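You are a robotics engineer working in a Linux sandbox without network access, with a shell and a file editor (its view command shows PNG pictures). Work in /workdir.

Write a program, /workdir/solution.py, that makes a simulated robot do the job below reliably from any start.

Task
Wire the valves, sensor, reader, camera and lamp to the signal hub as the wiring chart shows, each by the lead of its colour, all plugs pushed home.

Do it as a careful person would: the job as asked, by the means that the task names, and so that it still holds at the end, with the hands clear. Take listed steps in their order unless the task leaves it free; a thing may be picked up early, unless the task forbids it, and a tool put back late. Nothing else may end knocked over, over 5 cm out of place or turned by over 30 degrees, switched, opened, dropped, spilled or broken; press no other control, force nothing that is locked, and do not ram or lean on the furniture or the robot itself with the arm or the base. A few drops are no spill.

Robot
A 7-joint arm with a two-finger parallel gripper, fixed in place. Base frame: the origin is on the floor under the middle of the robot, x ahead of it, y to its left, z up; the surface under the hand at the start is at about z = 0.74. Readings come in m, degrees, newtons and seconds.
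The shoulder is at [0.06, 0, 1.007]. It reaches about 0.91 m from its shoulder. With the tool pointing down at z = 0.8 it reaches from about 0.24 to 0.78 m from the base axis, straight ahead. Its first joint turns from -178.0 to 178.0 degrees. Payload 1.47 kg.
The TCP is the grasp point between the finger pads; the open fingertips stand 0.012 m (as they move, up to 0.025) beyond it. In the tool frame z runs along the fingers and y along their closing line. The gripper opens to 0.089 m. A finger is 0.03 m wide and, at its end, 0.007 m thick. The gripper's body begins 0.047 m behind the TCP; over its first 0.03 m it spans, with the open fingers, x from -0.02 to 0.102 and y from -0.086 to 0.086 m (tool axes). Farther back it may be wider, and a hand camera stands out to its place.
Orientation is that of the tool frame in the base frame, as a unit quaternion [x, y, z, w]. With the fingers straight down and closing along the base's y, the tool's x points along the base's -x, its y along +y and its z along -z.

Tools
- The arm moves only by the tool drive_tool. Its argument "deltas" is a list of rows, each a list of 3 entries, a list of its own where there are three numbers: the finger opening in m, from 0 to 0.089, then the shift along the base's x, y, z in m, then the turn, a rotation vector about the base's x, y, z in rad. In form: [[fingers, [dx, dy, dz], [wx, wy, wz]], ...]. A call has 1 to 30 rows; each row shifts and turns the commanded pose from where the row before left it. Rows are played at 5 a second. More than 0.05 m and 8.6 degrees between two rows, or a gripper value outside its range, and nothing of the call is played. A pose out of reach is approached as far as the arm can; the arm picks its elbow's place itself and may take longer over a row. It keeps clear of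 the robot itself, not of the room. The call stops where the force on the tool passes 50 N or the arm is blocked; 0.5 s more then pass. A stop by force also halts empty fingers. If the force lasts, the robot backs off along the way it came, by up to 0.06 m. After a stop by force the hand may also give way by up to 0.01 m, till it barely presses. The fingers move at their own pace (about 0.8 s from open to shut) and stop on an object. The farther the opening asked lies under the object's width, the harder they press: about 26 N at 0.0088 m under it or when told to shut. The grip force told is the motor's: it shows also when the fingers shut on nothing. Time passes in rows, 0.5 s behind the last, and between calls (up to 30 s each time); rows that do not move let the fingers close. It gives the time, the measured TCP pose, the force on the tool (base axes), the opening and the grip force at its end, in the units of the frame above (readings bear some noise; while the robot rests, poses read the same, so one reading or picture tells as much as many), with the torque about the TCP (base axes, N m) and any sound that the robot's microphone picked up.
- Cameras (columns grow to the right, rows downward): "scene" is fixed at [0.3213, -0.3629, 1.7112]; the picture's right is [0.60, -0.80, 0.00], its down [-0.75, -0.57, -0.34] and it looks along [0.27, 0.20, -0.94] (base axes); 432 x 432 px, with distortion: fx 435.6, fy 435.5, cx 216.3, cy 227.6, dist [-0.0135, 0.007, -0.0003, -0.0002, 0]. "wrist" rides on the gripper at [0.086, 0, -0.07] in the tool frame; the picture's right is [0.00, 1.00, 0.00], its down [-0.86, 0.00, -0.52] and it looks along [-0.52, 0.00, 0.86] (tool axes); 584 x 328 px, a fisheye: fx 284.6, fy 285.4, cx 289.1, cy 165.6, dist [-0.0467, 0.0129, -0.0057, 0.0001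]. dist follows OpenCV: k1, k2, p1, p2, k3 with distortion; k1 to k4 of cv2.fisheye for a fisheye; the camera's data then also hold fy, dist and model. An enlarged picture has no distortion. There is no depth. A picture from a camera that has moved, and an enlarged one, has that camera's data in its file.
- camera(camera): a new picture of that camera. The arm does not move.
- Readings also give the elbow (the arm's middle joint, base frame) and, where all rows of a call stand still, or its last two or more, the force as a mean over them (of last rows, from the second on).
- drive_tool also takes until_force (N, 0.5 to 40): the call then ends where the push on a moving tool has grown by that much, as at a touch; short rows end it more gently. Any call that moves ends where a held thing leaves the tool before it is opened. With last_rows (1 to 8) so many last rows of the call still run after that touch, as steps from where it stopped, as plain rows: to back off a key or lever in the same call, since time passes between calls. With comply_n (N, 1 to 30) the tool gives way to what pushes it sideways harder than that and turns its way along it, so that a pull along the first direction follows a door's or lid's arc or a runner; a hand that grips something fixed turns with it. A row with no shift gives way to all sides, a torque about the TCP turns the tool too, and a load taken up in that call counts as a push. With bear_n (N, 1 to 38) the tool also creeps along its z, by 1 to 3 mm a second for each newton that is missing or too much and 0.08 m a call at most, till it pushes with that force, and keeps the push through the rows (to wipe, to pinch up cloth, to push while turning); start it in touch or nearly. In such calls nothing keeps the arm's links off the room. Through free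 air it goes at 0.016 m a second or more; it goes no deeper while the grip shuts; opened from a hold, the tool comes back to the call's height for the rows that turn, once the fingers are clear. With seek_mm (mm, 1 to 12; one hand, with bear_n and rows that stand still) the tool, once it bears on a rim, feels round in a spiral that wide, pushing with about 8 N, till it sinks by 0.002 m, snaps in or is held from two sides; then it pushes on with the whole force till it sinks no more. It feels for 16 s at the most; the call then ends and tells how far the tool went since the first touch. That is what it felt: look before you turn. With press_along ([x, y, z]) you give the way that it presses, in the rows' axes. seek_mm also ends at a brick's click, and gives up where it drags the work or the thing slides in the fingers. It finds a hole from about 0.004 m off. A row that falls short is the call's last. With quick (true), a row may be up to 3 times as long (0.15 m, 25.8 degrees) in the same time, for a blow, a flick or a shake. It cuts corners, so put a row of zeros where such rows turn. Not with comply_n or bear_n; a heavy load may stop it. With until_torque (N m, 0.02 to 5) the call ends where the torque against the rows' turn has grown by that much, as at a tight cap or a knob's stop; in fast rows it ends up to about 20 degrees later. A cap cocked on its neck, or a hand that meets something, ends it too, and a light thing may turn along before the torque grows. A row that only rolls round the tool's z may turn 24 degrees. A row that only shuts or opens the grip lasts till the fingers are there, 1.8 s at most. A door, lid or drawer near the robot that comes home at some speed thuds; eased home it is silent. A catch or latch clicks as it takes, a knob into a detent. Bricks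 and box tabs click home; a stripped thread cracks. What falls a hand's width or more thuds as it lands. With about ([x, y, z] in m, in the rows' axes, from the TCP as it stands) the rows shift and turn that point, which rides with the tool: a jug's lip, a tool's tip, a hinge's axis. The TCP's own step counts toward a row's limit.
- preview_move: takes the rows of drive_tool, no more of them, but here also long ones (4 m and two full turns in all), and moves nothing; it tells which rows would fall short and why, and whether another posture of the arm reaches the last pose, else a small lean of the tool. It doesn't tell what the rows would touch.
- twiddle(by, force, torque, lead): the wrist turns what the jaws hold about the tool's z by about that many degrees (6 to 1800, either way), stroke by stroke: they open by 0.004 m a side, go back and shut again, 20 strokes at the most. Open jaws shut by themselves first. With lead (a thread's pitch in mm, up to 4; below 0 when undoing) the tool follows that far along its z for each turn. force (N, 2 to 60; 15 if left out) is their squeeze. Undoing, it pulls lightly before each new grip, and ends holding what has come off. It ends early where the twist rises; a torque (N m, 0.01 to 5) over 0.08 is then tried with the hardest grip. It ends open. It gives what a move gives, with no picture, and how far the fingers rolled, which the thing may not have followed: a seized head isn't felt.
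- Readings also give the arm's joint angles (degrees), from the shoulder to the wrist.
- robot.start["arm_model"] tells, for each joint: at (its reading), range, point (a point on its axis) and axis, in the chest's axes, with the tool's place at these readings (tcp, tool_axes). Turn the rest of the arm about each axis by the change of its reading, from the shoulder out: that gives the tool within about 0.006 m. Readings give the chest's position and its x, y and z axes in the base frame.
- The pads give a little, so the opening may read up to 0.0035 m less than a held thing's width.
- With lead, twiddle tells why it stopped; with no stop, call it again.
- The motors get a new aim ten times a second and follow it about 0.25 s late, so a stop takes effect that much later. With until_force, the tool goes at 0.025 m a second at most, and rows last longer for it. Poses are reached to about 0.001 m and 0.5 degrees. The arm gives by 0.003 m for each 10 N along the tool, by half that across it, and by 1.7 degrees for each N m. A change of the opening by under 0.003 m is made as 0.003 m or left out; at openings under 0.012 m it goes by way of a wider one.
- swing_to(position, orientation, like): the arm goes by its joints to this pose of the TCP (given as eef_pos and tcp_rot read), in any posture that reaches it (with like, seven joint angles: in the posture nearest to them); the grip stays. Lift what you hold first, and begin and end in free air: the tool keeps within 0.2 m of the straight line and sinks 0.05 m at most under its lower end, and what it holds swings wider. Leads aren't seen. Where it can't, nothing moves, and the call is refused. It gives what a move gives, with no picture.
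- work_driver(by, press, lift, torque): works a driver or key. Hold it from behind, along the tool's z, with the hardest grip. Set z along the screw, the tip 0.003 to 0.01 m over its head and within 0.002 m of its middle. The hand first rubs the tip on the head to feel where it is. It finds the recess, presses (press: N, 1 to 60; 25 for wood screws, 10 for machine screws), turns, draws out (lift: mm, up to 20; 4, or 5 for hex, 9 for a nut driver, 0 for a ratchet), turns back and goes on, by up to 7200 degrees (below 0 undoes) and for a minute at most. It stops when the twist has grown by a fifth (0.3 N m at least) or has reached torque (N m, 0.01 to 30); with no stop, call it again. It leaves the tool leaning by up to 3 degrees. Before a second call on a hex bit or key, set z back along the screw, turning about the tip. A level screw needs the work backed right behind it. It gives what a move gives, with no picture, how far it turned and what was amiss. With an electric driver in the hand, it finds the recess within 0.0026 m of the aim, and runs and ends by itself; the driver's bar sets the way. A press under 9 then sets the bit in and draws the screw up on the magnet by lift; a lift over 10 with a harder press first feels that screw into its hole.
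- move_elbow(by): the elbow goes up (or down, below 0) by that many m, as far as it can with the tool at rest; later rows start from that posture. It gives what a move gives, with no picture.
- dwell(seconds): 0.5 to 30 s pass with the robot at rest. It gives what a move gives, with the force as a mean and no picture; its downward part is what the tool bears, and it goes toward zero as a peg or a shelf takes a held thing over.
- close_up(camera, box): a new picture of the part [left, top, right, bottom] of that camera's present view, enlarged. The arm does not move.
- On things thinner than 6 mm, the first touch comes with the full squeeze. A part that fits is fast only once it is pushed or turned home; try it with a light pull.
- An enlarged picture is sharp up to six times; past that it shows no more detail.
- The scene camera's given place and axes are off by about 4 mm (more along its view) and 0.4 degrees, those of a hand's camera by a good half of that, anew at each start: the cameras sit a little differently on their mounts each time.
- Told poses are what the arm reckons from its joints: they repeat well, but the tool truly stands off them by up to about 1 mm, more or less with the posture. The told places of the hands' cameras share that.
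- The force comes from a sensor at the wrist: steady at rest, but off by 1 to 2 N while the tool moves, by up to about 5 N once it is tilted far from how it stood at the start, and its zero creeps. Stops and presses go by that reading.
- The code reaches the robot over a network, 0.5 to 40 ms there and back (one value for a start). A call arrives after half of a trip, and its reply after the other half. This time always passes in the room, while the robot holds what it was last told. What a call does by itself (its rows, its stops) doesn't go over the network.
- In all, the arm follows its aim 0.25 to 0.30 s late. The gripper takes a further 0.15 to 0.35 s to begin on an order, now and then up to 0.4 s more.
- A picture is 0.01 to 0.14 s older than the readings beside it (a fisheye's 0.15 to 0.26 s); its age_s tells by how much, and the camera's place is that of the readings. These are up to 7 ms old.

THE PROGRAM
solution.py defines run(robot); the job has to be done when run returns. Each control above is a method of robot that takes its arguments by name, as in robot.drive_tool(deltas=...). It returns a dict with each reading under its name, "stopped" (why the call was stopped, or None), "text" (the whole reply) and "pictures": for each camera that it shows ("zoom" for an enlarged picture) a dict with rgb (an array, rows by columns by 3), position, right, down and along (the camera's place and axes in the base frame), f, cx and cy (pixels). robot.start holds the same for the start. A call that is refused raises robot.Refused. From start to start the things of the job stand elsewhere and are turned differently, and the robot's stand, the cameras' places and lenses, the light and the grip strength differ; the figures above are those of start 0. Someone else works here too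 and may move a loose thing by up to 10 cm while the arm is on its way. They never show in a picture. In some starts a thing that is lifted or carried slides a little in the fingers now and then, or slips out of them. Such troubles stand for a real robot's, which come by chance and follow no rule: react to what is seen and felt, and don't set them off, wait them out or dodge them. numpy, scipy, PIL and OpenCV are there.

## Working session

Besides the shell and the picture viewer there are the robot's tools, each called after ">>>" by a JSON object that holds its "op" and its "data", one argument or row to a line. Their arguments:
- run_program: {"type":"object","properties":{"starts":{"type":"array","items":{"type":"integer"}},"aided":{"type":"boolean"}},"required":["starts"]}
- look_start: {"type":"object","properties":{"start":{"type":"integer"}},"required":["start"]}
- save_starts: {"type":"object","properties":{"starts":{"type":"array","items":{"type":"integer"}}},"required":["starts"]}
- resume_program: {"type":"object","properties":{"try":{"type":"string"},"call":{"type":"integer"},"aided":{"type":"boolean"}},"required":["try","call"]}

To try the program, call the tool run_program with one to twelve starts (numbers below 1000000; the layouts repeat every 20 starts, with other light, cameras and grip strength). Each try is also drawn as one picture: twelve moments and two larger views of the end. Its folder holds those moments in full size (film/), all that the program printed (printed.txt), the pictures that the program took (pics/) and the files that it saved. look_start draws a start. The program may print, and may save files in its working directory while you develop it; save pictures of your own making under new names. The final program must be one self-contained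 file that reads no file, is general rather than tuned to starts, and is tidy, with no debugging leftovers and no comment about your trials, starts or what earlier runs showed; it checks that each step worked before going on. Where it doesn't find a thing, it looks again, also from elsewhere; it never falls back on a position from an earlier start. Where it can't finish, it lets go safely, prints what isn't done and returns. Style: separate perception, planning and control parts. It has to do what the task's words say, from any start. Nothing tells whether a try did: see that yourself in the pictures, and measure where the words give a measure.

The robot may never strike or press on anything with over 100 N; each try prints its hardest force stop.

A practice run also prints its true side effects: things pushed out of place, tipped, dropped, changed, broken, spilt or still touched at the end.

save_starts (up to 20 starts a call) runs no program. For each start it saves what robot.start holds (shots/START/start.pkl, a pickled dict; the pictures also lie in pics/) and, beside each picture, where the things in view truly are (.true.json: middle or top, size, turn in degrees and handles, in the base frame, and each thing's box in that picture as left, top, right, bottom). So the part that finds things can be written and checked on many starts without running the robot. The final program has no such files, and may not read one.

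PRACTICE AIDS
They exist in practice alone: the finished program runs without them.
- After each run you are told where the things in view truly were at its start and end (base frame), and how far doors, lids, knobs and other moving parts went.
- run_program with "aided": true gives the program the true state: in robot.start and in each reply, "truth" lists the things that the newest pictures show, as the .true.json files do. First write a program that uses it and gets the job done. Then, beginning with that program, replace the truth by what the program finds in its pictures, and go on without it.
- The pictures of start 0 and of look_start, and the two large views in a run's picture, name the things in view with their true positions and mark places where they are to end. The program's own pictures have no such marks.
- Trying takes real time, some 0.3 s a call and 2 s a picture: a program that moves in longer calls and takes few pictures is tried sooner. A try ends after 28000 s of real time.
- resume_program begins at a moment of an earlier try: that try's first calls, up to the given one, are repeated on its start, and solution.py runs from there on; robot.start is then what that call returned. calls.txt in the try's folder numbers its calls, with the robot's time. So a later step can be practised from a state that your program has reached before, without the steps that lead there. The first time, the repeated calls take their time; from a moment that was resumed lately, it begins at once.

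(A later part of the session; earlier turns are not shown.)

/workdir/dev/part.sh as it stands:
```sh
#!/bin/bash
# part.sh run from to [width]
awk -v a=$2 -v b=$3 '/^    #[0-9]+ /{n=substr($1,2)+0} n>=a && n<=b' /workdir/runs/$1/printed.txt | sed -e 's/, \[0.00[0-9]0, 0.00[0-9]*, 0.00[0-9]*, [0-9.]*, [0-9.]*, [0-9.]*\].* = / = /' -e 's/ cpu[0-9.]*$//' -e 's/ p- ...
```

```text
                                                                                                                                                                                                                                                                                                                                                                                                                                                                                                                                                                                                                                                                                                                                                                                                                                                                                                                                                                                                                                                                                                                                                                                                                                                                                                                                                                                                                                                                                                                                                            
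END 2122 s real

start 139: the program ran to its end; ended at 1009 s after 528 calls; force stops 0; side effects: none; picture: runs/021_start139/film.png
truly, at the start (base frame, m): red lead middle [0.536, 0.189, 0.743]; red plug middle [0.656, 0.197, 0.747], turned -106.0 degrees; red plug middle [0.642, 0.147, 0.747], turned -106.0 degrees; blue lead middle [0.427, 0.244, 0.743]; blue plug middle [0.539, 0.284, 0.747], turned -83.0 degrees; blue plug middle [0.545, 0.232, 0.747], turned -83.0 degrees; yellow lead middle [0.525, 0.034, 0.743]; yellow plug middle [0.633, 0.088, 0.747], turned -75.0 degrees; yellow plug middle [0.646, 0.038, 0.747], turned -79.0 degrees; black lead middle [0.515, -0.019, 0.745]; black plug middle [0.634, -0.02, 0.747], turned -102.0 degrees; black plug middle [0.621, -0.07, 0.747], turned -101.0 degrees; green lead middle [0.484, -0.262, 0.743]; green plug middle [0.599, -0.232, 0.747], turned -88.0 degrees; green plug middle [0.601, -0.284, 0.747], turned -88.0 degrees; purple lead middle [0.513, -0.154, 0.743]
truly, at the end (base frame, m): red lead middle [0.596, 0.181, 0.763]; red plug middle [0.693, 0.302, 0.78], turned -89.0 degrees; red plug middle [0.693, 0.065, 0.78], turned -90.0 degrees; blue lead middle [0.584, 0.179, 0.762]; blue plug middle [0.693, 0.258, 0.78], turned -90.0 degrees; blue plug middle [0.693, 0.105, 0.781], turned -90.0 degrees; yellow lead middle [0.585, 0.105, 0.76]; yellow plug middle [0.695, 0.183, 0.78], turned -90.0 degrees; yellow plug middle [0.695, 0.025, 0.78], turned -90.0 degrees; black lead middle [0.583, -0.089, 0.761]; black plug middle [0.693, -0.015, 0.78], turned -89.0 degrees; black plug middle [0.693, -0.165, 0.78], turned -91.0 degrees; green lead middle [0.597, -0.177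, 0.767]; green plug middle [0.693, -0.055, 0.781], turned -90.0 degrees; green plug middle [0.693, -0.301, 0.78], turned -90.0 degrees; purple lead middle [0.583, -0.161, 0.76]
.2,257.0,782.1 y0.1 p0.0 r0.0), blue] = [(710.8,257.2,781.9 y0.2 p-0.6 r0.1), 0.9571] cpu0.3
  plug_at = (710.8,257.2,779.1 y0.2 p-0.6 r0.1) cpu0.4
  examine = (710.8,257.2,779.1 y0.2 p-0.6 r0.1) cpu0.4
  check = True cpu0.4
> check [red, D] [1915s]
> examine [red, D] [1915s]
> plug_at [red, D] [1915s]
    #526 drive_tool 4 {} 1.6s t=1005.1 (690.9,302.3,919.6 y0.0 p-7.5 r-0.2) F[-0.01  0.66  0.16] o22.7 j[  -2   60   62   58  -56   81 -133] 
    #527 close_up 0 {'box': [240, 46, 342, 148]} 2.7s TRUE (693,302,780 y1 t90) (693,65,780 y0 t89)
  fit_seated_plug[pic527, (710.1,301.0,781.5 y0.1 p0.0 r0.0), red] = [(710.4,301.6,781.5 y0.6 p0.2 r-0.0), 0.8562] cpu0.3
  plug_at = (710.4,301.6,779.3 y0.6 p0.2 r-0.0) cpu0.4
  examine = (710.4,301.6,779.3 y0.6 p0.2 r-0.0) cpu0.4
  check = True cpu0.4
  audit = True cpu5.3
All plugs are home.
    #528 drive_tool 12 {} 4.4s t=1008.5 (438.7,-1.1,1028.3 y0.2 p-20.0 r-0.0) F[-0.1  0.4  0.1] o22.7 j[-108   64  132  140  -56   79 -136] 
                                                                                                                                                                                                                                                                                                                                                                                                                                                                                                                                                                                                                                                                                                                                                                                                                                                                                                                                                                                                                                                                                                                                                                                                                                                                                       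                                                                                                                                                                                                                                                                     
END 1924 s real

start 114: the program ran to its end; ended at 1030 s after 531 calls; force stops 0; side effects: none; picture: runs/021_start114/film.png
truly, at the start (base frame, m): red lead middle [0.457, 0.094, 0.743]; red plug middle [0.571, 0.125, 0.747], turned -87.0 degrees; red plug middle [0.574, 0.073, 0.747], turned -87.0 degrees; blue lead middle [0.497, 0.203, 0.743]; blue plug middle [0.594, 0.272, 0.747], turned -67.0 degrees; blue plug middle [0.614, 0.224, 0.747], turned -67.0 degrees; yellow lead middle [0.534, 0.033, 0.743]; yellow plug middle [0.651, 0.067, 0.747], turned -88.0 degrees; yellow plug middle [0.652, 0.015, 0.747], turned -88.0 degrees; black lead middle [0.502, -0.112, 0.743]; black plug middle [0.616, -0.081, 0.747], turned -87.0 degrees; black plug middle [0.619, -0.133, 0.747], turned -87.0 degrees; green lead middle [0.468, -0.277, 0.743]; green plug middle [0.585, -0.282, 0.747], turned -103.0 degrees; green plug middle [0.575, -0.327, 0.747], turned -111.0 degrees; purple lead middle [0.548, -0.203, 0.743]
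truly, at the end (base frame, m): red lead middle [0.596, 0.133, 0.763]; red plug middle [0.693, 0.252, 0.78], turned -90.0 degrees; red plug middle [0.693, 0.015, 0.78], turned -91.0 degrees; blue lead middle [0.584, 0.131, 0.762]; blue plug middle [0.693, 0.208, 0.78], turned -90.0 degrees; blue plug middle [0.693, 0.055, 0.78], turned -90.0 degrees; yellow lead middle [0.585, 0.053, 0.76]; yellow plug middle [0.695, 0.133, 0.78], turned -90.0 degrees; yellow plug middle [0.695, -0.025, 0.78], turned -90.0 degrees; black lead middle [0.583, -0.14, 0.761]; black plug middle [0.693, -0.065, 0.78], turned -90.0 degrees; black plug middle [0.693, -0.215, 0.78], turned -91.0 degrees; green lead middle [0.597, -0.225, 0.766]; green plug middle [0.693, -0.105, 0.78], turned -90.0 degrees; green plug middle [0.693, -0.35, 0.78], turned -91.0 degrees; purple lead middle [0.583, -0.213, 0.76]
5,209.1,781.5 y-0.1 p0.0 r0.0), blue] = [(709.9,208.6,781.2 y-0.2 p-0.4 r0.2), 0.8728] cpu0.3
  plug_at = (709.9,208.6,779.5 y-0.2 p-0.4 r0.2) cpu0.4
  examine = (709.9,208.6,779.5 y-0.2 p-0.4 r0.2) cpu0.4
  check = True cpu0.4
> check [red, D] [1912s]
> examine [red, D] [1912s]
> plug_at [red, D] [1912s]
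    #529 drive_tool 4 {} 1.7s t=1026.2 (697.7,252.2,922.5 y0.1 p-5.0 r0.1) F[ 0.37  0.27 -0.42] o22.8 j[  -8   59   64   60  -54   83 -137] 
    #530 close_up 0 {'box': [238, 41, 342, 145]} 2.3s TRUE (693,252,780 y0 t89) (693,15,780 y-1 t89)
  fit_seated_plug[pic530, (709.5,253.1,780.6 y-0.1 p0.0 r0.0), red] = [(709.7,253.1,780.5 y0.3 p0.9 r0.1), 0.8766] cpu0.3
  plug_at = (709.7,253.1,779.7 y0.3 p0.9 r0.1) cpu0.4
  examine = (709.7,253.1,779.7 y0.3 p0.9 r0.1) cpu0.5
  check = True cpu0.5
  audit = True cpu5.3
All plugs are home.
    #531 drive_tool 11 {} 3.5s t=1029.5 (439.8,0.6,1030.2 y0.1 p-20.2 r-0.0) F[ 0.3 -0.2 -0.9] o22.8 j[-108   64  132  140  -56   78 -136] 
                                                                                                                                                                                                                                                                                                                                                                                                                                                                                                                                                                                                                                                                                                                                                                                                                                                                                                                                                                                                                                                                                                                                                                                                                                                                                                                                                                                                                                                                                                                                                            
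END 1920 s real

start 127: the program ran to its end; ended at 1076 s after 564 calls; force stops 0; side effects: none; picture: runs/021_start127/film.png
truly, at the start (base frame, m): red lead middle [0.48, 0.033, 0.744]; red plug middle [0.598, 0.018, 0.747], turned -107.0 degrees; red plug middle [0.579, -0.029, 0.747], turned -110.0 degrees; blue lead middle [0.5, 0.084, 0.744]; blue plug middle [0.596, 0.14, 0.747], turned -77.0 degrees; blue plug middle [0.626, 0.093, 0.747], turned -78.0 degrees; yellow lead middle [0.543, -0.129, 0.743]; yellow plug middle [0.656, -0.087, 0.747], turned -82.0 degrees; yellow plug middle [0.664, -0.139, 0.747], turned -82.0 degrees; black lead middle [0.525, -0.208, 0.743]; black plug middle [0.639, -0.177, 0.747], turned -87.0 degrees; black plug middle [0.641, -0.229, 0.747], turned -87.0 degrees; green lead middle [0.543, -0.367, 0.744]; green plug middle [0.657, -0.394, 0.747], turned -112.0 degrees; green plug middle [0.638, -0.44, 0.747], turned -117.0 degrees; purple lead middle [0.538, -0.305, 0.744]
truly, at the end (base frame, m): red lead middle [0.614, 0.015, 0.765]; red plug middle [0.693, 0.152, 0.78], turned -89.0 degrees; red plug middle [0.693, -0.085, 0.78], turned -90.0 degrees; blue lead middle [0.598, 0.034, 0.77]; blue plug middle [0.693, 0.108, 0.781], turned -90.0 degrees; blue plug middle [0.693, -0.044, 0.78], turned -91.0 degrees; yellow lead middle [0.585, -0.046, 0.758]; yellow plug middle [0.695, 0.033, 0.78], turned -90.0 degrees; yellow plug middle [0.695, -0.125, 0.78], turned -90.0 degrees; black lead middle [0.584, -0.239, 0.76]; black plug middle [0.693, -0.165, 0.78], turned -90.0 degrees; black plug middle [0.693, -0.314, 0.78], turned -91.0 degrees; green lead middle [0.598, -0.327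, 0.764]; green plug middle [0.693, -0.205, 0.78], turned -90.0 degrees; green plug middle [0.693, -0.451, 0.78], turned -90.0 degrees; purple lead middle [0.583, -0.312, 0.761]
0.0 r0.0), blue] = [(708.2,108.4,782.5 y-0.0 p0.5 r0.4), 0.9837] cpu0.3
  plug_at = (708.2,108.4,780.3 y-0.0 p0.5 r0.4) cpu0.4
  examine = (708.2,108.4,780.3 y-0.0 p0.5 r0.4) cpu0.4
  check = True cpu0.4
> check [red, D] [2077s]
> examine [red, D] [2077s]
> plug_at [red, D] [2077s]
    #562 drive_tool 4 {} 1.7s t=1073.1 (706.4,152.6,921.5 y-0.0 p-2.3 r0.1) F[-0.86  0.44  0.45] o22.9 j[ 50  72 -90  63  75  96 166] stops so far: 1
    #563 close_up 0 {'box': [240, 39, 344, 143]} 2.3s TRUE (693,152,780 y1 t90) (693,-85,780 y0 t89)
  fit_seated_plug[pic563, (707.8,152.7,782.9 y0.1 p0.0 r0.0), red] = [(708.2,151.9,782.8 y0.6 p0.6 r0.0), 0.9419] cpu0.3
  plug_at = (708.2,151.9,780.3 y0.6 p0.6 r0.0) cpu0.4
  examine = (708.2,151.9,780.3 y0.6 p0.6 r0.0) cpu0.4
  check = True cpu0.4
  audit = True cpu4.7
All plugs are home.
    #564 drive_tool 10 {} 2.2s t=1076.1 (439.9,0.5,1030.7 y-0.1 p-20.0 r-0.2) F[-1.4 -0.4  0.4] o22.9 j[  97   75 -131  138   64   90  130] stops so far: 1
                                                                                                                                                                                                                                                                                                                                                                                                                                                                                                                                                                                                                                                                                                                                                                                                                                                                                                                                                                                                                                                                                                                                                                                                                                                                                       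                                                                                                                                                                                                                                                                     
END 2083 s real

start 133: the program ran to its end; ended at 902 s after 447 calls; force stops 0; side effects: none; picture: runs/021_start133/film.png
truly, at the start (base frame, m): red lead middle [0.456, 0.155, 0.743]; red plug middle [0.571, 0.184, 0.748], turned -90.0 degrees; red plug middle [0.572, 0.131, 0.747], turned -90.0 degrees; blue lead middle [0.549, 0.168, 0.744]; blue plug middle [0.635, 0.25, 0.747], turned -58.0 degrees; blue plug middle [0.661, 0.205, 0.747], turned -58.0 degrees; yellow lead middle [0.531, 0.084, 0.743]; yellow plug middle [0.654, 0.097, 0.747], turned -105.0 degrees; yellow plug middle [0.64, 0.046, 0.747], turned -105.0 degrees; black lead middle [0.487, -0.007, 0.743]; black plug middle [0.606, -0.01, 0.747], turned -104.0 degrees; black plug middle [0.593, -0.06, 0.747], turned -104.0 degrees; green lead middle [0.504, -0.26, 0.743]; green plug middle [0.622, -0.263, 0.747], turned -104.0 degrees; green plug middle [0.61, -0.313, 0.747], turned -104.0 degrees; purple lead middle [0.487, -0.149, 0.743]
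truly, at the end (base frame, m): red lead middle [0.596, 0.184, 0.762]; red plug middle [0.693, 0.302, 0.78], turned -89.0 degrees; red plug middle [0.693, 0.065, 0.78], turned -90.0 degrees; blue lead middle [0.584, 0.181, 0.76]; blue plug middle [0.693, 0.258, 0.78], turned -89.0 degrees; blue plug middle [0.693, 0.105, 0.78], turned -90.0 degrees; yellow lead middle [0.59, 0.097, 0.756]; yellow plug middle [0.695, 0.184, 0.78], turned -91.0 degrees; yellow plug middle [0.695, 0.025, 0.78], turned -90.0 degrees; black lead middle [0.583, -0.092, 0.761]; black plug middle [0.693, -0.015, 0.78], turned -89.0 degrees; black plug middle [0.693, -0.165, 0.78], turned -90.0 degrees; green lead middle [0.597, -0.171, 0.764]; green plug middle [0.693, -0.055, 0.78], turned -89.0 degrees; green plug middle [0.693, -0.3, 0.78], turned -92.0 degrees; purple lead middle [0.584, -0.174, 0.762]
 (709.1,257.9,785.8 y0.1 p0.0 r0.0), blue] = [(709.7,257.8,785.4 y0.6 p-0.6 r0.2), 0.8800] cpu0.3
  plug_at = (709.7,257.8,781.0 y0.6 p-0.6 r0.2) cpu0.4
  examine = (709.7,257.8,781.0 y0.6 p-0.6 r0.2) cpu0.4
  check = True cpu0.4
> check [red, D] [1674s]
> examine [red, D] [1674s]
> plug_at [red, D] [1674s]
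    #445 drive_tool 4 {} 2.0s t=898.1 (689.7,302.7,923.0 y0.3 p-8.1 r-0.0) F[-0.24  0.78  0.23] o22.8 j[  -3   59   63   59  -56   80 -132] 
    #446 close_up 0 {'box': [239, 43, 341, 145]} 2.0s TRUE (693,302,780 y1 t90) (693,65,780 y0 t90)
  fit_seated_plug[pic446, (708.9,301.9,785.0 y0.1 p0.0 r0.0), red] = [(709.1,301.8,784.8 y0.6 p1.2 r0.4), 0.9605] cpu0.3
  plug_at = (709.1,301.8,781.1 y0.6 p1.2 r0.4) cpu0.4
  examine = (709.1,301.8,781.1 y0.6 p1.2 r0.4) cpu0.4
  check = True cpu0.4
  audit = True cpu4.5
All plugs are home.
    #447 drive_tool 12 {} 3.0s t=901.7 (440.0,-0.4,1029.5 y-0.1 p-19.9 r0.1) F[-0.2  0.6 -0.3] o22.8 j[-107   64  132  139  -56   79 -136] 
                                                                                                                                                                                                                                                                                                                                                                                                                                                                                                                                                                                                                                                                                                                                                                                                                                                                                                                                                                                                                                                                                                                                                                                                                                                                                                                                                                                                                                                                                                                                                            
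END 1681 s real

start 122: the program ran to its end; ended at 1001 s after 506 calls; force stops 0; side effects: none; picture: runs/021_start122/film.png
truly, at the start (base frame, m): red lead middle [0.446, 0.216, 0.743]; red plug middle [0.564, 0.225, 0.747], turned -99.0 degrees; red plug middle [0.556, 0.173, 0.747], turned -99.0 degrees; blue lead middle [0.547, 0.266, 0.743]; blue plug middle [0.644, 0.311, 0.747], turned -61.0 degrees; blue plug middle [0.67, 0.266, 0.747], turned -61.0 degrees; yellow lead middle [0.537, 0.123, 0.743]; yellow plug middle [0.652, 0.161, 0.747], turned -84.0 degrees; yellow plug middle [0.657, 0.109, 0.747], turned -84.0 degrees; black lead middle [0.482, 0.027, 0.743]; black plug middle [0.6, 0.043, 0.747], turned -95.0 degrees; black plug middle [0.595, -0.009, 0.747], turned -95.0 degrees; green lead middle [0.532, -0.226, 0.743]; green plug middle [0.647, -0.197, 0.747], turned -88.0 degrees; green plug middle [0.649, -0.249, 0.747], turned -88.0 degrees; purple lead middle [0.495, -0.099, 0.743]
truly, at the end (base frame, m): red lead middle [0.596, 0.233, 0.763]; red plug middle [0.693, 0.352, 0.78], turned -89.0 degrees; red plug middle [0.693, 0.115, 0.78], turned -90.0 degrees; blue lead middle [0.586, 0.246, 0.762]; blue plug middle [0.693, 0.308, 0.78], turned -90.0 degrees; blue plug middle [0.693, 0.155, 0.78], turned -90.0 degrees; yellow lead middle [0.585, 0.154, 0.76]; yellow plug middle [0.695, 0.233, 0.78], turned -90.0 degrees; yellow plug middle [0.695, 0.075, 0.78], turned -90.0 degrees; black lead middle [0.584, -0.042, 0.761]; black plug middle [0.693, 0.035, 0.78], turned -90.0 degrees; black plug middle [0.693, -0.115, 0.78], turned -91.0 degrees; green lead middle [0.598, -0.122, 0.765];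 green plug middle [0.693, -0.005, 0.78], turned -90.0 degrees; green plug middle [0.693, -0.25, 0.78], turned -91.0 degrees; purple lead middle [0.584, -0.124, 0.762]
503, (708.2,308.3,781.8 y0.1 p0.0 r0.0), blue] = [(708.6,308.2,781.7 y0.5 p0.3 r0.1), 0.9804] cpu0.3
  plug_at = (708.6,308.2,780.0 y0.5 p0.3 r0.1) cpu0.4
  examine = (708.6,308.2,780.0 y0.5 p0.3 r0.1) cpu0.4
  check = True cpu0.4
> check [red, D] [1935s]
> examine [red, D] [1935s]
> plug_at [red, D] [1935s]
    #504 drive_tool 4 {} 1.7s t=997.0 (680.5,350.7,921.4 y-0.1 p-12.3 r0.2) F[0.19 0.57 0.28] o22.9 j[   2   60   63   60  -60   77 -126] 
    #505 close_up 0 {'box': [243, 45, 345, 147]} 2.9s TRUE (693,352,780 y1 t89) (693,115,780 y0 t89)
  fit_seated_plug[pic505, (708.1,352.2,781.7 y0.1 p0.0 r0.0), red] = [(708.4,351.8,781.7 y0.7 p0.5 r-0.2), 0.8400] cpu0.3
  plug_at = (708.4,351.8,780.1 y0.7 p0.5 r-0.2) cpu0.4
  examine = (708.4,351.8,780.1 y0.7 p0.5 r-0.2) cpu0.4
  check = True cpu0.4
  audit = True cpu5.1
All plugs are home.
    #506 drive_tool 13 {} 3.3s t=1000.7 (439.3,0.7,1030.2 y0.2 p-19.7 r-0.0) F[0.1 0.7 0.2] o22.9 j[-107   64  132  139  -56   80 -135] 
                                                                                                                                                                                                                                                                                                                                                                                                                                                                                                                                                                                                                                                                                                                                                                                                                                                                                                                                                                                                                                                                                                                                                                                                                                                                                                 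                                                                                                                                                                                                                                                           
END 1944 s real

start 125: the program ran to its end; ended at 1059 s after 532 calls; force stops 0; side effects: none; picture: runs/021_start125/film.png
truly, at the start (base frame, m): red lead middle [0.518, 0.137, 0.743]; red plug middle [0.636, 0.124, 0.747], turned -109.0 degrees; red plug middle [0.619, 0.075, 0.747], turned -109.0 degrees; blue lead middle [0.543, 0.222, 0.743]; blue plug middle [0.654, 0.264, 0.747], turned -82.0 degrees; blue plug middle [0.661, 0.213, 0.747], turned -82.0 degrees; yellow lead middle [0.533, 0.012, 0.743]; yellow plug middle [0.653, 0.029, 0.747], turned -94.0 degrees; yellow plug middle [0.649, -0.023, 0.747], turned -94.0 degrees; black lead middle [0.54, -0.111, 0.743]; black plug middle [0.648, -0.076, 0.747], turned -77.0 degrees; black plug middle [0.66, -0.127, 0.747], turned -77.0 degrees; green lead middle [0.479, -0.359, 0.743]; green plug middle [0.58, -0.296, 0.747], turned -71.0 degrees; green plug middle [0.597, -0.346, 0.747], turned -71.0 degrees; purple lead middle [0.461, -0.168, 0.743]
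truly, at the end (base frame, m): red lead middle [0.596, 0.134, 0.763]; red plug middle [0.693, 0.252, 0.78], turned -90.0 degrees; red plug middle [0.693, 0.016, 0.78], turned -91.0 degrees; blue lead middle [0.584, 0.13, 0.762]; blue plug middle [0.693, 0.208, 0.78], turned -90.0 degrees; blue plug middle [0.693, 0.055, 0.78], turned -90.0 degrees; yellow lead middle [0.585, 0.055, 0.76]; yellow plug middle [0.695, 0.133, 0.78], turned -90.0 degrees; yellow plug middle [0.695, -0.025, 0.78], turned -90.0 degrees; black lead middle [0.584, -0.131, 0.761]; black plug middle [0.693, -0.065, 0.78], turned -89.0 degrees; black plug middle [0.693, -0.215, 0.78], turned -91.0 degrees; green lead middle [0.597, -0.226, 0.767]; green plug middle [0.693, -0.105, 0.78], turned -90.0 degrees; green plug middle [0.693, -0.351, 0.78], turned -90.0 degrees; purple lead middle [0.583, -0.212, 0.76]
8, (709.6,209.3,779.7 y0.0 p0.0 r0.0), blue] = [(709.8,209.4,779.7 y0.1 p0.6 r0.2), 0.9682] cpu0.3
  plug_at = (709.8,209.4,779.0 y0.1 p0.6 r0.2) cpu0.4
  examine = (709.8,209.4,779.0 y0.1 p0.6 r0.2) cpu0.4
  check = True cpu0.4
> check [red, D] [1940s]
> examine [red, D] [1940s]
> plug_at [red, D] [1940s]
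    #529 drive_tool 4 {} 1.4s t=1055.9 (698.0,253.3,920.6 y0.1 p-5.0 r0.1) F[ 0.27 -0.26  0.61] o23.2 j[  -8   60   64   60  -54   82 -137] 
    #530 close_up 0 {'box': [236, 45, 338, 147]} 1.8s TRUE (693,252,780 y0 t89) (693,16,780 y-1 t89)
  fit_seated_plug[pic530, (709.6,253.3,778.6 y0.0 p0.0 r0.0), red] = [(709.6,253.1,778.8 y0.3 p1.2 r0.0), 0.8497] cpu0.3
  plug_at = (709.6,253.1,779.2 y0.3 p1.2 r0.0) cpu0.4
  examine = (709.6,253.1,779.2 y0.3 p1.2 r0.0) cpu0.4
  check = True cpu0.4
  audit = True cpu5.2
All plugs are home.
    #531 drive_tool 11 {} 1.8s t=1059.3 (440.0,0.5,1029.2 y0.0 p-19.9 r-0.2) F[ 0.1 -0.4  0.2] o23.2 j[-108   64  132  140  -56   78 -136] 
                                                                                                                                                                                                                                                                                                                                                                                                                                                                                                                                                                                                                                                                                                                                                                                                                                                                                                                                                                                                                                                                                                                                                                                                                                                                                                                                                                                                                                                                                                                                                            
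END 1946 s real

start 128: the program ran to its end; ended at 1050 s after 534 calls; force stops 0; side effects: none; picture: runs/021_start128/film.png
truly, at the start (base frame, m): red lead middle [0.48, 0.129, 0.744]; red plug middle [0.595, 0.102, 0.748], turned -114.0 degrees; red plug middle [0.583, 0.083, 0.747], turned -101.0 degrees; blue lead middle [0.502, 0.167, 0.744]; blue plug middle [0.599, 0.234, 0.747], turned -72.0 degrees; blue plug middle [0.62, 0.186, 0.747], turned -69.0 degrees; yellow lead middle [0.493, -0.015, 0.743]; yellow plug middle [0.601, 0.039, 0.747], turned -76.0 degrees; yellow plug middle [0.613, -0.011, 0.747], turned -76.0 degrees; black lead middle [0.52, -0.102, 0.743]; black plug middle [0.635, -0.073, 0.747], turned -89.0 degrees; black plug middle [0.636, -0.125, 0.747], turned -89.0 degrees; green lead middle [0.53, -0.298, 0.743]; green plug middle [0.645, -0.277, 0.747], turned -88.0 degrees; green plug middle [0.646, -0.328, 0.747], turned -94.0 degrees; purple lead middle [0.536, -0.201, 0.743]
truly, at the end (base frame, m): red lead middle [0.614, 0.115, 0.764]; red plug middle [0.693, 0.252, 0.78], turned -89.0 degrees; red plug middle [0.693, 0.015, 0.78], turned -90.0 degrees; blue lead middle [0.598, 0.133, 0.769]; blue plug middle [0.693, 0.208, 0.78], turned -90.0 degrees; blue plug middle [0.693, 0.056, 0.78], turned -91.0 degrees; yellow lead middle [0.585, 0.054, 0.758]; yellow plug middle [0.695, 0.133, 0.78], turned -90.0 degrees; yellow plug middle [0.695, -0.025, 0.78], turned -90.0 degrees; black lead middle [0.583, -0.143, 0.761]; black plug middle [0.693, -0.065, 0.78], turned -89.0 degrees; black plug middle [0.693, -0.215, 0.78], turned -90.0 degrees; green lead middle [0.598, -0.222,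 0.764]; green plug middle [0.693, -0.105, 0.78], turned -89.0 degrees; green plug middle [0.693, -0.351, 0.78], turned -90.0 degrees; purple lead middle [0.584, -0.225, 0.761]
31, (709.5,208.2,782.3 y0.1 p0.0 r0.0), blue] = [(710.0,206.9,782.0 y0.1 p-1.1 r0.5), 0.8596] cpu0.3
  plug_at = (710.0,206.9,778.6 y0.1 p-1.1 r0.5) cpu0.4
  examine = (710.0,206.9,778.6 y0.1 p-1.1 r0.5) cpu0.4
  check = True cpu0.4
> check [red, D] [2077s]
> examine [red, D] [2077s]
> plug_at [red, D] [2077s]
    #532 drive_tool 4 {} 1.3s t=1045.7 (699.1,252.9,919.6 y0.1 p-3.9 r0.2) F[0.5  0.52 0.75] o22.8 j[  -7   60   64   57  -54   84 -138] 
    #533 close_up 0 {'box': [234, 40, 342, 148]} 1.5s TRUE (693,252,780 y1 t90) (693,15,780 y0 t90)
  fit_seated_plug[pic533, (709.5,252.2,780.5 y0.1 p0.0 r0.0), red] = [(709.5,252.0,780.4 y1.3 p1.0 r0.1), 0.8247] cpu0.2
  plug_at = (709.5,252.0,778.8 y1.3 p1.0 r0.1) cpu0.3
  examine = (709.5,252.0,778.8 y1.3 p1.0 r0.1) cpu0.3
  check = True cpu0.3
  audit = True cpu4.8
All plugs are home.
    #534 drive_tool 11 {} 3.1s t=1049.5 (441.4,0.5,1031.2 y0.1 p-20.4 r-0.1) F[ 0.5 -0.2  1.4] o22.8 j[-108   64  132  139  -56   78 -136] 
                                                                                                                                                                                                                                                                                                                                                                                                                                                                                                                                                                                                                                                                                                                                                                                                                                                                                                                                                                                                                                                                                                                                                                                                                                                                                        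                                                                                                                                                                                                                                                                    
END 2083 s real

start 132: the program ran to its end; ended at 890 s after 483 calls; force stops 0; side effects: none; picture: runs/021_start132/film.png
truly, at the start (base frame, m): red lead middle [0.49, 0.039, 0.743]; red plug middle [0.601, 0.079, 0.747], turned -83.0 degrees; red plug middle [0.608, 0.027, 0.747], turned -83.0 degrees; blue lead middle [0.541, 0.18, 0.743]; blue plug middle [0.659, 0.194, 0.747], turned -96.0 degrees; blue plug middle [0.653, 0.142, 0.747], turned -96.0 degrees; yellow lead middle [0.543, -0.043, 0.743]; yellow plug middle [0.659, -0.01, 0.747], turned -86.0 degrees; yellow plug middle [0.662, -0.061, 0.747], turned -86.0 degrees; black lead middle [0.527, -0.136, 0.743]; black plug middle [0.641, -0.104, 0.747], turned -87.0 degrees; black plug middle [0.644, -0.156, 0.747], turned -87.0 degrees; green lead middle [0.45, -0.296, 0.744]; green plug middle [0.558, -0.26, 0.748], turned -87.0 degrees; green plug middle [0.572, -0.311, 0.747], turned -88.0 degrees; purple lead middle [0.538, -0.267, 0.743]
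truly, at the end (base frame, m): red lead middle [0.596, 0.083, 0.763]; red plug middle [0.693, 0.202, 0.78], turned -90.0 degrees; red plug middle [0.693, -0.035, 0.78], turned -91.0 degrees; blue lead middle [0.584, 0.081, 0.762]; blue plug middle [0.693, 0.158, 0.78], turned -90.0 degrees; blue plug middle [0.693, 0.005, 0.781], turned -90.0 degrees; yellow lead middle [0.585, 0.004, 0.76]; yellow plug middle [0.695, 0.083, 0.78], turned -90.0 degrees; yellow plug middle [0.695, -0.075, 0.78], turned -90.0 degrees; black lead middle [0.583, -0.19, 0.762]; black plug middle [0.693, -0.115, 0.78], turned -89.0 degrees; black plug middle [0.693, -0.265, 0.78], turned -91.0 degrees; green lead middle [0.597, -0.276, 0.767]; green plug middle [0.693, -0.155, 0.78], turned -90.0 degrees; green plug middle [0.693, -0.401, 0.78], turned -90.0 degrees; purple lead middle [0.583, -0.263, 0.76]
(439.4,-0.7,1029.7 y-0.2 p-20.2 r0.6) F[ 0.6  0.  -0.4] o22.8 j[  95   77 -132  138   66   93  129] 
    #480 swing_to 0 {'position': [0.44, 0.0, 1.03], 'like': [-85, 65, 85, 120, -80, 55, -130]} 5.0s t=883.5 (439.9,-0.2,1029.7 y0.2 p-19.8 r-0.0) F[0.3 0.3 0.2] o22.8 j[-108   64  132  139  -56   79 -136] 
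    #481 drive_tool 11 {} 2.7s t=886.3 (705.9,203.6,920.5 y-0.3 p-2.1 r-0.1) F[ 0.69 -0.14 -0.38] o22.8 j[ -12   60   65   58  -54   86 -141] 
    #482 close_up 0 {'box': [238, 40, 342, 144]} 1.9s TRUE (693,202,780 y0 t90) (693,-35,780 y-1 t90)
  fit_seated_plug[pic482, (710.1,203.3,782.8 y0.1 p0.0 r0.0), red] = [(710.5,202.5,782.5 y0.1 p-0.4 r0.2), 0.8258] cpu0.3
  plug_at = (710.5,202.5,779.3 y0.1 p-0.4 r0.2) cpu0.3
  examine = (710.5,202.5,779.3 y0.1 p-0.4 r0.2) cpu0.3
  check = True cpu0.3
  audit = True cpu4.2
All plugs are home.
    #483 drive_tool 11 {} 2.5s t=889.5 (439.5,0.3,1028.6 y0.3 p-20.0 r0.1) F[0.  0.1 0.2] o22.8 j[-109   63  132  140  -55   77 -136] 
                                                                                                                                                                                                                                                                                                                                                                                                                                                                                                                                                                                                                                                                                                                                                                                                                                                                                                                                                                                                                                                                                                                                                                                                                                                                                                                                                                                                                                                                                                                                                            
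END 1704 s real

start 136: the program ran to its end; ended at 869 s after 474 calls; force stops 0; side effects: none; picture: runs/021_start136/film.png
truly, at the start (base frame, m): red lead middle [0.518, 0.048, 0.743]; red plug middle [0.637, 0.031, 0.747], turned -115.0 degrees; red plug middle [0.615, -0.016, 0.747], turned -115.0 degrees; blue lead middle [0.436, 0.141, 0.743]; blue plug middle [0.553, 0.126, 0.747], turned -110.0 degrees; blue plug middle [0.536, 0.077, 0.747], turned -110.0 degrees; yellow lead middle [0.544, -0.096, 0.743]; yellow plug middle [0.662, -0.072, 0.747], turned -91.0 degrees; yellow plug middle [0.662, -0.124, 0.747], turned -91.0 degrees; black lead middle [0.525, -0.222, 0.743]; black plug middle [0.63, -0.168, 0.747], turned -74.0 degrees; black plug middle [0.644, -0.218, 0.747], turned -74.0 degrees; green lead middle [0.459, -0.476, 0.743]; green plug middle [0.539, -0.389, 0.747], turned -55.0 degrees; green plug middle [0.569, -0.431, 0.747], turned -55.0 degrees; purple lead middle [0.476, -0.302, 0.743]
truly, at the end (base frame, m): red lead middle [0.597, 0.031, 0.763]; red plug middle [0.693, 0.152, 0.78], turned -89.0 degrees; red plug middle [0.693, -0.085, 0.78], turned -90.0 degrees; blue lead middle [0.584, 0.031, 0.762]; blue plug middle [0.693, 0.108, 0.78], turned -90.0 degrees; blue plug middle [0.693, -0.045, 0.78], turned -90.0 degrees; yellow lead middle [0.585, -0.045, 0.76]; yellow plug middle [0.695, 0.033, 0.78], turned -90.0 degrees; yellow plug middle [0.695, -0.125, 0.78], turned -90.0 degrees; black lead middle [0.584, -0.24, 0.761]; black plug middle [0.693, -0.165, 0.78], turned -89.0 degrees; black plug middle [0.693, -0.315, 0.78], turned -91.0 degrees; green lead middle [0.597, -0.326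, 0.766]; green plug middle [0.693, -0.205, 0.78], turned -90.0 degrees; green plug middle [0.693, -0.451, 0.78], turned -90.0 degrees; purple lead middle [0.585, -0.312, 0.756]
ic471, (709.7,108.2,781.9 y-0.0 p0.0 r0.0), blue] = [(710.0,107.4,781.9 y-0.0 p0.2 r0.3), 0.9779] cpu0.3
  plug_at = (710.0,107.4,780.3 y-0.0 p0.2 r0.3) cpu0.4
  examine = (710.0,107.4,780.3 y-0.0 p0.2 r0.3) cpu0.4
  check = True cpu0.4
> check [red, D] [1720s]
> examine [red, D] [1720s]
> plug_at [red, D] [1720s]
    #472 drive_tool 4 {} 1.6s t=866.0 (705.4,154.1,921.5 y0.1 p-2.2 r0.1) F[0.45 0.13 1.04] o22.7 j[ 50  68 -83  64  68  92 167] 
    #473 close_up 0 {'box': [233, 40, 337, 144]} 1.8s TRUE (693,152,780 y1 t90) (693,-85,780 y0 t89)
  fit_seated_plug[pic473, (709.7,152.2,782.4 y-0.0 p0.0 r0.0), red] = [(710.0,151.7,782.2 y0.4 p-0.3 r0.5), 0.9363] cpu0.3
  plug_at = (710.0,151.7,780.2 y0.4 p-0.3 r0.5) cpu0.4
  examine = (710.0,151.7,780.2 y0.4 p-0.3 r0.5) cpu0.4
  check = True cpu0.4
  audit = True cpu4.4
All plugs are home.
    #474 drive_tool 10 {} 2.5s t=868.9 (439.5,1.1,1030.3 y-0.0 p-20.0 r0.1) F[ 0.4 -0.1  1.1] o22.7 j[ 104   68 -131  139   59   83  133] 
                                                                                                                                                                                                                                                                                                                                                                                                                                                                                                                                                                                                                                                                                                                                                                                                                                                                                                                                                                                                                                                                                                                                                                                                                                                                                       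                                                                                                                                                                                                                                                                     
END 1726 s real
```

```bash
cd /workdir/dev; python over.py 021 | grep -E "=====|!|seek|touch|STOP|UNPLUG|RESEAT|hang|back|g-|<(pop|thud|knock)|SCAN|,75[0-9] " | cut -c1-220
```

```text
===== 021_start107
 ~ SCAN AUDIT
#110 544s greH5* [669,-400,751 y-23] t0.10 TOW(648,-450 y-30)
#288 1132s bluH1 [642,193,748 y59] hang-red1.0 g0.23 t0.10 IN <snap> 0.0/9
#489 1835s greD ~ [603,-499,748 y-68] g- t0.10 TOW(648,-450 y-51)
===== 021_start114
 ~ ~ ~ SCAN AUDIT
#143 630s redH2* [590,73 y0] hang-yellow0.1 t0.20 TOW(619,173 y12)
#159 697s purD [679,-228 y-3] hang-blue0.1 hang-black0.4 g0.45 t0.11 IN back <snap> 0.1/10
===== 021_start122
 ~ ~ ~ SCAN AUDIT
#48 247s bluH1* [684,272 y16] hang-yellow0.4 t0.10 TOW(648,401 y34)
#432 1663s bluD ~ [603,421 y81] g- t0.10 TOW(648,301 y42)
===== 021_start125
 ~ ~ ~ SCAN AUDIT
===== 021_start127
 ~ SCAN AUDIT
#458 1681s greH5 ~ [646,-483 y-53] g0.17 t0.10 IN <snap> ~ STOP[the arm was blocke] 0.1/9
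#490 1857s greD ~ [597,-488 y-66] g- t0.10 TOW(648,-453 y-51)
===== 021_start128
 ~ ~ ~ SCAN AUDIT
#113 536s redD* ~ [613,97,746 y-38] hang-red0.2 t0.25 TOW(619,206 y-24) back
#343 1343s greD [638,-354,748 y-49] g0.14 t0.11 IN <snap> seek -0.2/10
#449 1712s bluH1 ~ [637,296,746 y61] hang-red0.4 g0.17 t0.10 IN <snap> -0.1/9
===== 021_start131
 ~ ~ ~ SCAN AUDIT
#94 459s redD* ~ [676,172,746 y-9] hang-yellow0.1 t0.10 TOW(649,266 y3)
===== 021_start132
 ~ SCAN AUDIT
===== 021_start133
 ~ ~ ~ SCAN AUDIT
#122 573s bluH1 [677,210,748 y7] hang-yellow0.1 g0.38 t0.10 IN <snap> -0.1/9
#202 858s redD ~ [601,346,748 y66] g- t0.10 TOW(633,311 y55)
#220 918s redD ~ ~ [640,315,750 y53] g0.13 t0.10 IN ~ <snap> -0.2/8
#391 1511s greD [622,-318,749 y-50] g0.13 t0.10 IN <snap> seek -0.1/9 AUDIT -0.2/9 0.1/10 -1.0/9 0.0/10 0.0/9 -0.7/9 -0.2/9 -0.4/10 -0.1/10 -0.1/8 ~ -0.6/9 -0.2/10
===== 021_start134
 ~ ~ ~ SCAN AUDIT
#142 628s redH2* [590,73,746 y0] hang-yellow0.2 t0.23 TOW(618,172 y12)
#218 882s purD [678,-230,746 y-3] hang-black0.4 g0.43 t0.11 IN back <snap> 0.1/10
#350 1318s greD ~ [560,-350,746 y-67] g- t0.11 TOW(648,-340 y-50)
===== 021_start136
 ~ SCAN AUDIT
===== 021_start139
 ~ ~ ~ SCAN AUDIT
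```

View /workdir/runs/021_start127/film.png

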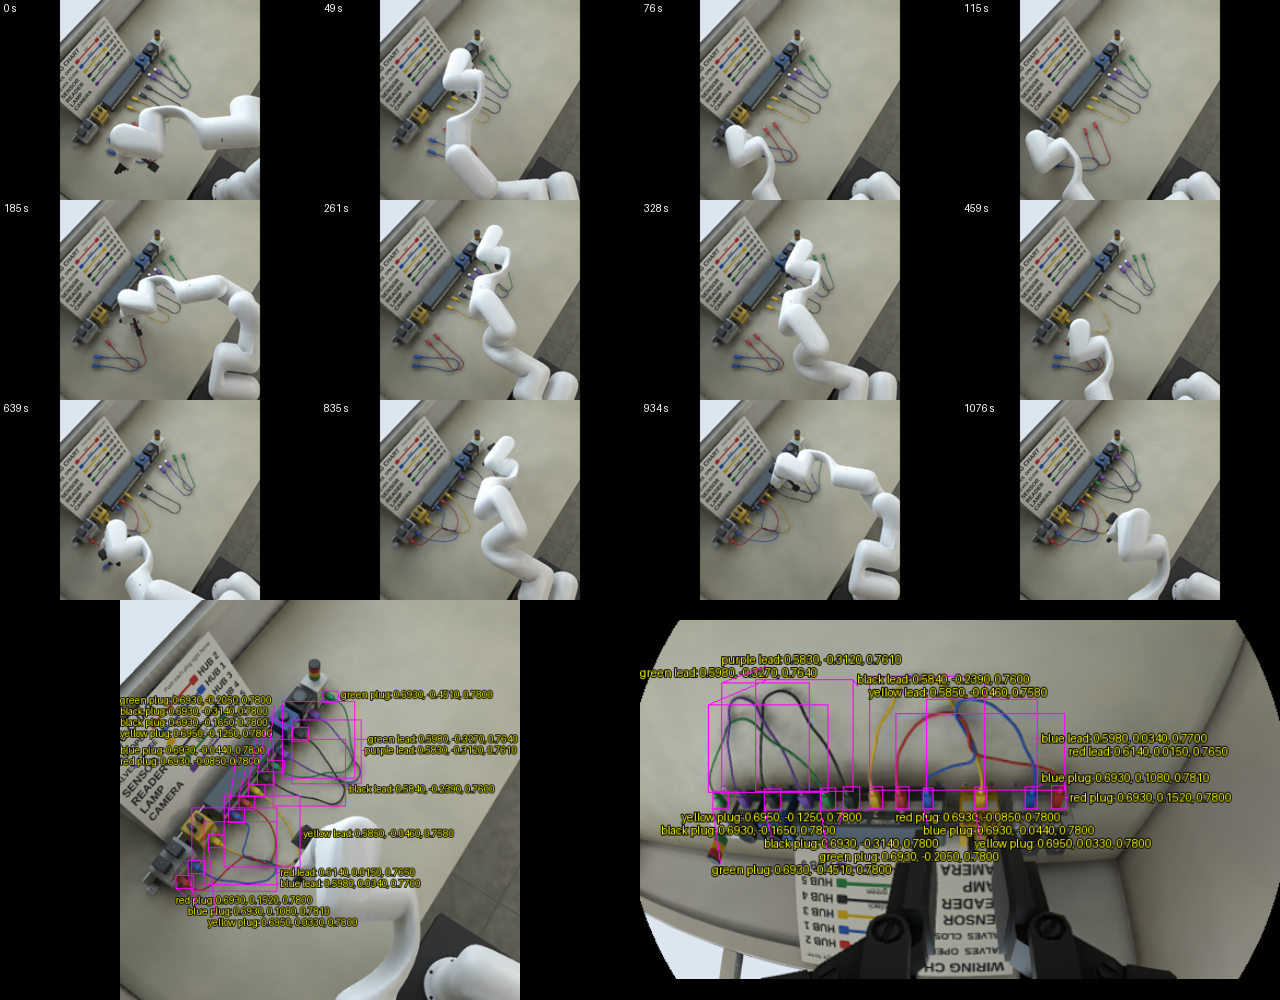

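```bash
cd /workdir/dev && ./part.sh 021_start127 480 490 330; grep -n "blocked" ../runs/021_start127/printed.txt | cut -c1-600; grep -l "blocked" ../runs/*/printed.txt
```

```text
#480 3 (680.1,-205.1,804.2 y0.1 p-14.1 r-0.1) F[-11.15   0.59   1.69] o14.9 
#481 9 {'bear_n': 22.0} (685.0,-205.2,804.3 y0.2 p-13.7 r-0.0) F[-18.49   1.23   3.57] o14.9 heard: snap
#482 3 (684.8,-205.0,804.2 y0.3 p-14.0 r-0.3) F[-4.9  -1.01 -1.17] o14.9 
  push_home = [True, -0.0004]
> __exit__ [None, None, None] [1828s]
#483 3 (684.8,-205.0,804.2 y0.3 p-14.0 r-0.3) F[-1.26 -0.16  0.12] o22.9 
#484 5 (670.8,-203.9,868.7 y0.1 p-14.5 r0.1) F[-1.2  0.1  0.5] o22.9 
> confirm [green, H5] [1834s]
> examine [green, H5] [1834s]
> plug_at [green, H5] [1834s]
#485 10 (439.8,0.6,1030.2 y0.2 p-20.3 r-0.5) F[-1.1 -0.2  0.2] o22.9 
#486 swing_to 0 {'position': [0.44, 0.0, 1.03], 'like': [85, 65, -85, 120, 80, 55, 130]} (384.6,140.5,1012.4 y-148.6 p-62.9 r68.0) F[-1.8  0.1  0.4] o22.9 the wrist leant on something, up to 68 N | stops so far: 1 | stopped: the arm was blocked; the commanded pose is now the measured one STOPPED the arm was blocked; the commande
#487 20 (704.4,-203.5,919.8 y0.3 p-1.9 r-0.2) F[-0.44 -0.4   0.38] o22.9 stops so far: 1
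#488 close_up 0 {'box': [240, 43, 344, 147]} 2.7s TRUE (693,-205,780 y0 t89) (592,-472,747 y-67 t90)
  fit_seated_plug[pic488, (708.4,-204.2,780.1 y0.1), green] = [(708.3,-205.4,780.3 y0.1 p2.0 r-0.0), 0.9007]
  plug_at = (708.3,-205.4,780.6 y0.1 p2.0 r-0.0)
  examine = (708.3,-205.4,780.6 y0.1 p2.0 r-0.0)
  STATE 488 [('red', '22'), ('blue', '22'), ('yellow', '22'), ('black', '22'), ('green', '20'), ('purple', '22')]
> advance [3] [1851s]
  PLAN gre  | greD(604,-503,-48)@-346+0 c-0.44 
> look_down [[ 0.604 -0.503  0.748]] [1851s]
#489 10 (580.9,-482.6,923.5 y-40.1 p-8.8 r0.3) F[-0.86 -0.46  0.23] o30.1 stops so far: 1
#490 camera 0 2.8s TRUE (693,-205,780 y0 t89) (592,-472,747 y-67 t90)
  find_plugs green [[0.9392, (597.4,-488.2,747.9 y-65.9)]]
  look_down = TableMap
  PLAN gre  | greD(597,-488,-66)@-329+0 c-0.50 
> serve [green@(597.4,-488.2,747.9 y-65.9)->D, TableMap] [1857s]
> inspect [green@(597.4,-488.2,747.9 y-65.9)->D] [1857s]
1056:    #486 swing_to 0 {'position': [0.44, 0.0, 1.03], 'like': [85, 65, -85, 120, 80, 55, 130]} 6.2s t=944.5 (384.6,140.5,1012.4 y-148.6 p-62.9 r68.0) F[-1.8  0.1  0.4] o22.9 j[ -6  38  75 114 -62 141   7] the wrist leant on something, up to 68 N | stops so far: 1 | stopped: the arm was blocked; the commanded pose is now the measured one STOPPED the arm was blocked; the commanded pose is now the measured one
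../runs/016_start7/printed.txt
../runs/021_start127/printed.txt
```

```bash
cd /workdir/dev && ./part.sh 021_start128 355 372 230; ./part.sh 021_start133 403 418 230
```

```text
#355 2 {'until_force': 6.0} (653.8,-350.8,790.6 y0.2 p-19.6 r0.2) F[-0.1 -0.2  0.6] o15.2 
#356 1 (653.7,-350.8,790.6 y0.2 p-19.6 r0.2) F[-0.07 -0.4   0.59] o15.2 
#357 close_up 0 {'box': [204, 152, 380, 328]} 1.7s TRUE (693,-105,781 y0 t88) (665,-351,768 y0 t95)
  fit_held_plug[pic357, (680.8,-350.5,770.1 y0.2 p-0.0 r0.2), green, False] = [(680.4,-350.7,769.3 y0.3 p-2.6 r0.2), 0.4585]
  aim = (710.7,-350.9,779.1 y0.1)
> push_home [(710.7,-350.9,779.1 y0.1), 0.0030] [1406s]
#358 3 (662.2,-351.0,801.3 y-0.2 p-17.0 r-0.1) F[0.  0.  0.5] o15.2 
#359 3 (667.5,-350.1,801.4 y-0.2 p-17.0 r-0.1) F[-0.2 -0.1  0.3] o15.2 
#360 2 (672.8,-350.7,801.6 y-0.2 p-17.1 r-0.1) F[-0.1  0.   0.3] o15.2 
#361 7 {'bear_n': 10.0} (677.6,-350.8,802.0 y0.1 p-16.6 r-0.0) F[-7.7   3.29  2.52] o14.8 
#362 3 (677.7,-350.6,802.1 y-0.1 p-16.4 r-0.1) F[-9.2   2.63  1.53] o14.8 
#363 3 (677.8,-350.6,802.1 y-0.2 p-16.4 r-0.1) F[-10.37   2.39   1.64] o14.8 
#364 3 (677.7,-350.4,802.1 y-0.3 p-16.4 r-0.3) F[-8.23  0.61  0.93] o14.8 
#365 3 (677.8,-350.3,802.2 y-0.4 p-16.3 r-0.3) F[-8.69  0.01  0.01] o14.8 
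#366 2 {'bear_n': 22.0, 'seek_mm': 3} (685.2,-350.7,803.7 y0.1 p-15.3 r-0.5) F[-8.56 -0.49  0.27] o14.8 the tool went since the first touch: [0.0073, -0.0002, 0.0013] | heard: snap | stopped in row 2: it sank and bears again, or i
#367 3 (685.1,-350.6,803.6 y0.1 p-15.5 r-0.5) F[ 3.67 -2.02 -0.64] o14.8 
#368 3 (685.1,-350.8,803.7 y0.3 p-15.4 r-0.3) F[-1.61  2.5   2.29] o14.8 
  push_home = [True, 0.0004]
> __exit__ [None, None, None] [1462s]
#369 3 (685.0,-351.2,803.0 y0.3 p-15.4 r-0.3) F[-0.36  0.41  1.01] o22.8 
#370 5 (667.5,-351.2,865.6 y0.3 p-15.4 r-0.3) F[0.2 0.1 0.6] o22.8 
> confirm [green, D] [1465s]
> examine [green, D] [1465s]
> plug_at [green, D] [1465s]
#371 4 (681.7,-351.0,919.8 y0.2 p-11.7 r-0.4) F[0.1  0.1  0.99] o22.8 
#372 close_up 0 {'box': [238, 39, 346, 147]} 1.8s TRUE (693,-105,780 y1 t89) (693,-351,780 y0 t90)
  fit_seated_plug[pic372, (710.7,-350.9,779.6 y0.1), green] = [(710.9,-350.4,779.3 y-0.3 p-0.2 r-0.1), 0.9878]
  plug_at = (710.9,-350.4,778.6 y-0.3 p-0.2 r-0.1)
  examine = (710.9,-350.4,778.6 y-0.3 p-0.2 r-0.1)
  STATE 372 [('red', '00'), ('blue', '00'), ('yellow', '22'), ('black', '22'), ('green', '22'), ('purple', '22')]
> advance [3] [1469s]
  PLAN red blu  | redH2(620,170,-6)@216+0 redD(622,209,-12)@258+0 bluH1(642,289,24)@328+4 bluD(615,337,30)@374+2 c0.16 
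> look_down [[0.62  0.17  0.746]] [1469s]
#403 2 {'until_force': 6.0} (650.1,-301.5,792.7 y0.1 p-24.4 r0.1) F[-0.1  0.8 -0.2] o15.1 
#404 1 (650.1,-301.6,792.4 y0.1 p-24.4 r0.2) F[-0.12  0.77 -0.1 ] o14.8 
#405 close_up 0 {'box': [214, 161, 374, 321]} 1.8s TRUE (693,-55,781 y0 t89) (665,-302,768 y0 t99)
  fit_held_plug[pic405, (679.9,-301.3,772.6 y0.2 p0.1 r0.2), green, False] = [(679.3,-301.6,772.8 y0.2 p-6.9 r0.2), 0.5904]
  aim = (710.5,-301.0,781.2 y0.1)
> push_home [(710.5,-301.0,781.2 y0.1), 0.0030] [1570s]
#406 3 (661.4,-300.5,804.6 y0.1 p-17.6 r-0.1) F[-0.2  0.8  0. ] o14.8 
#407 2 (666.4,-301.6,803.3 y0.1 p-17.6 r-0.1) F[0.1 0.9 0.1] o14.8 
#408 3 (670.8,-301.2,804.5 y0.1 p-17.6 r-0.1) F[-0.2  0.9 -0.1] o14.8 
#409 7 {'bear_n': 10.0} (676.5,-300.8,804.6 y0.1 p-17.2 r0.1) F[-7.67  3.82  1.76] o14.8 
#410 3 (676.6,-300.6,804.7 y0.0 p-17.1 r0.0) F[-8.35  2.75  0.5 ] o14.8 
#411 3 (676.6,-300.6,804.7 y0.0 p-17.1 r0.0) F[-8.43  2.65  0.49] o14.8 
#412 3 (676.8,-300.6,804.7 y-0.1 p-17.0 r0.0) F[-9.61  2.39  0.57] o14.8 
#413 2 {'bear_n': 22.0, 'seek_mm': 3} (682.9,-297.9,806.2 y-1.6 p-15.2 r-3.0) F[-8.45  1.04 -0.03] o14.8 the tool went since the first touch: [0.006, 0.0026, 0.0012] | heard: snap | stopped in row 2: it sank and bears again, or is
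#414 3 (682.7,-297.8,806.1 y-1.5 p-15.5 r-3.1) F[ 3.09 -1.18 -0.33] o14.8 
#415 3 (682.8,-297.9,806.1 y-1.6 p-15.5 r-3.0) F[2.21 0.54 0.05] o14.8 
#416 3 (682.8,-298.0,806.2 y-1.5 p-15.3 r-2.8) F[-1.68  3.05  2.43] o14.8 
  push_home = [True, 0.0020]
> __exit__ [None, None, None] [1616s]
#417 3 (682.8,-298.0,806.1 y-1.5 p-15.3 r-2.8) F[0.15 0.53 0.09] o22.8 
#418 5 (666.8,-295.2,868.0 y-1.5 p-15.4 r-2.8) F[-0.2  0.6  0. ] o22.8 
> confirm [green, D] [1620s]
> examine [green, D] [1620s]
> plug_at [green, D] [1620s]
```

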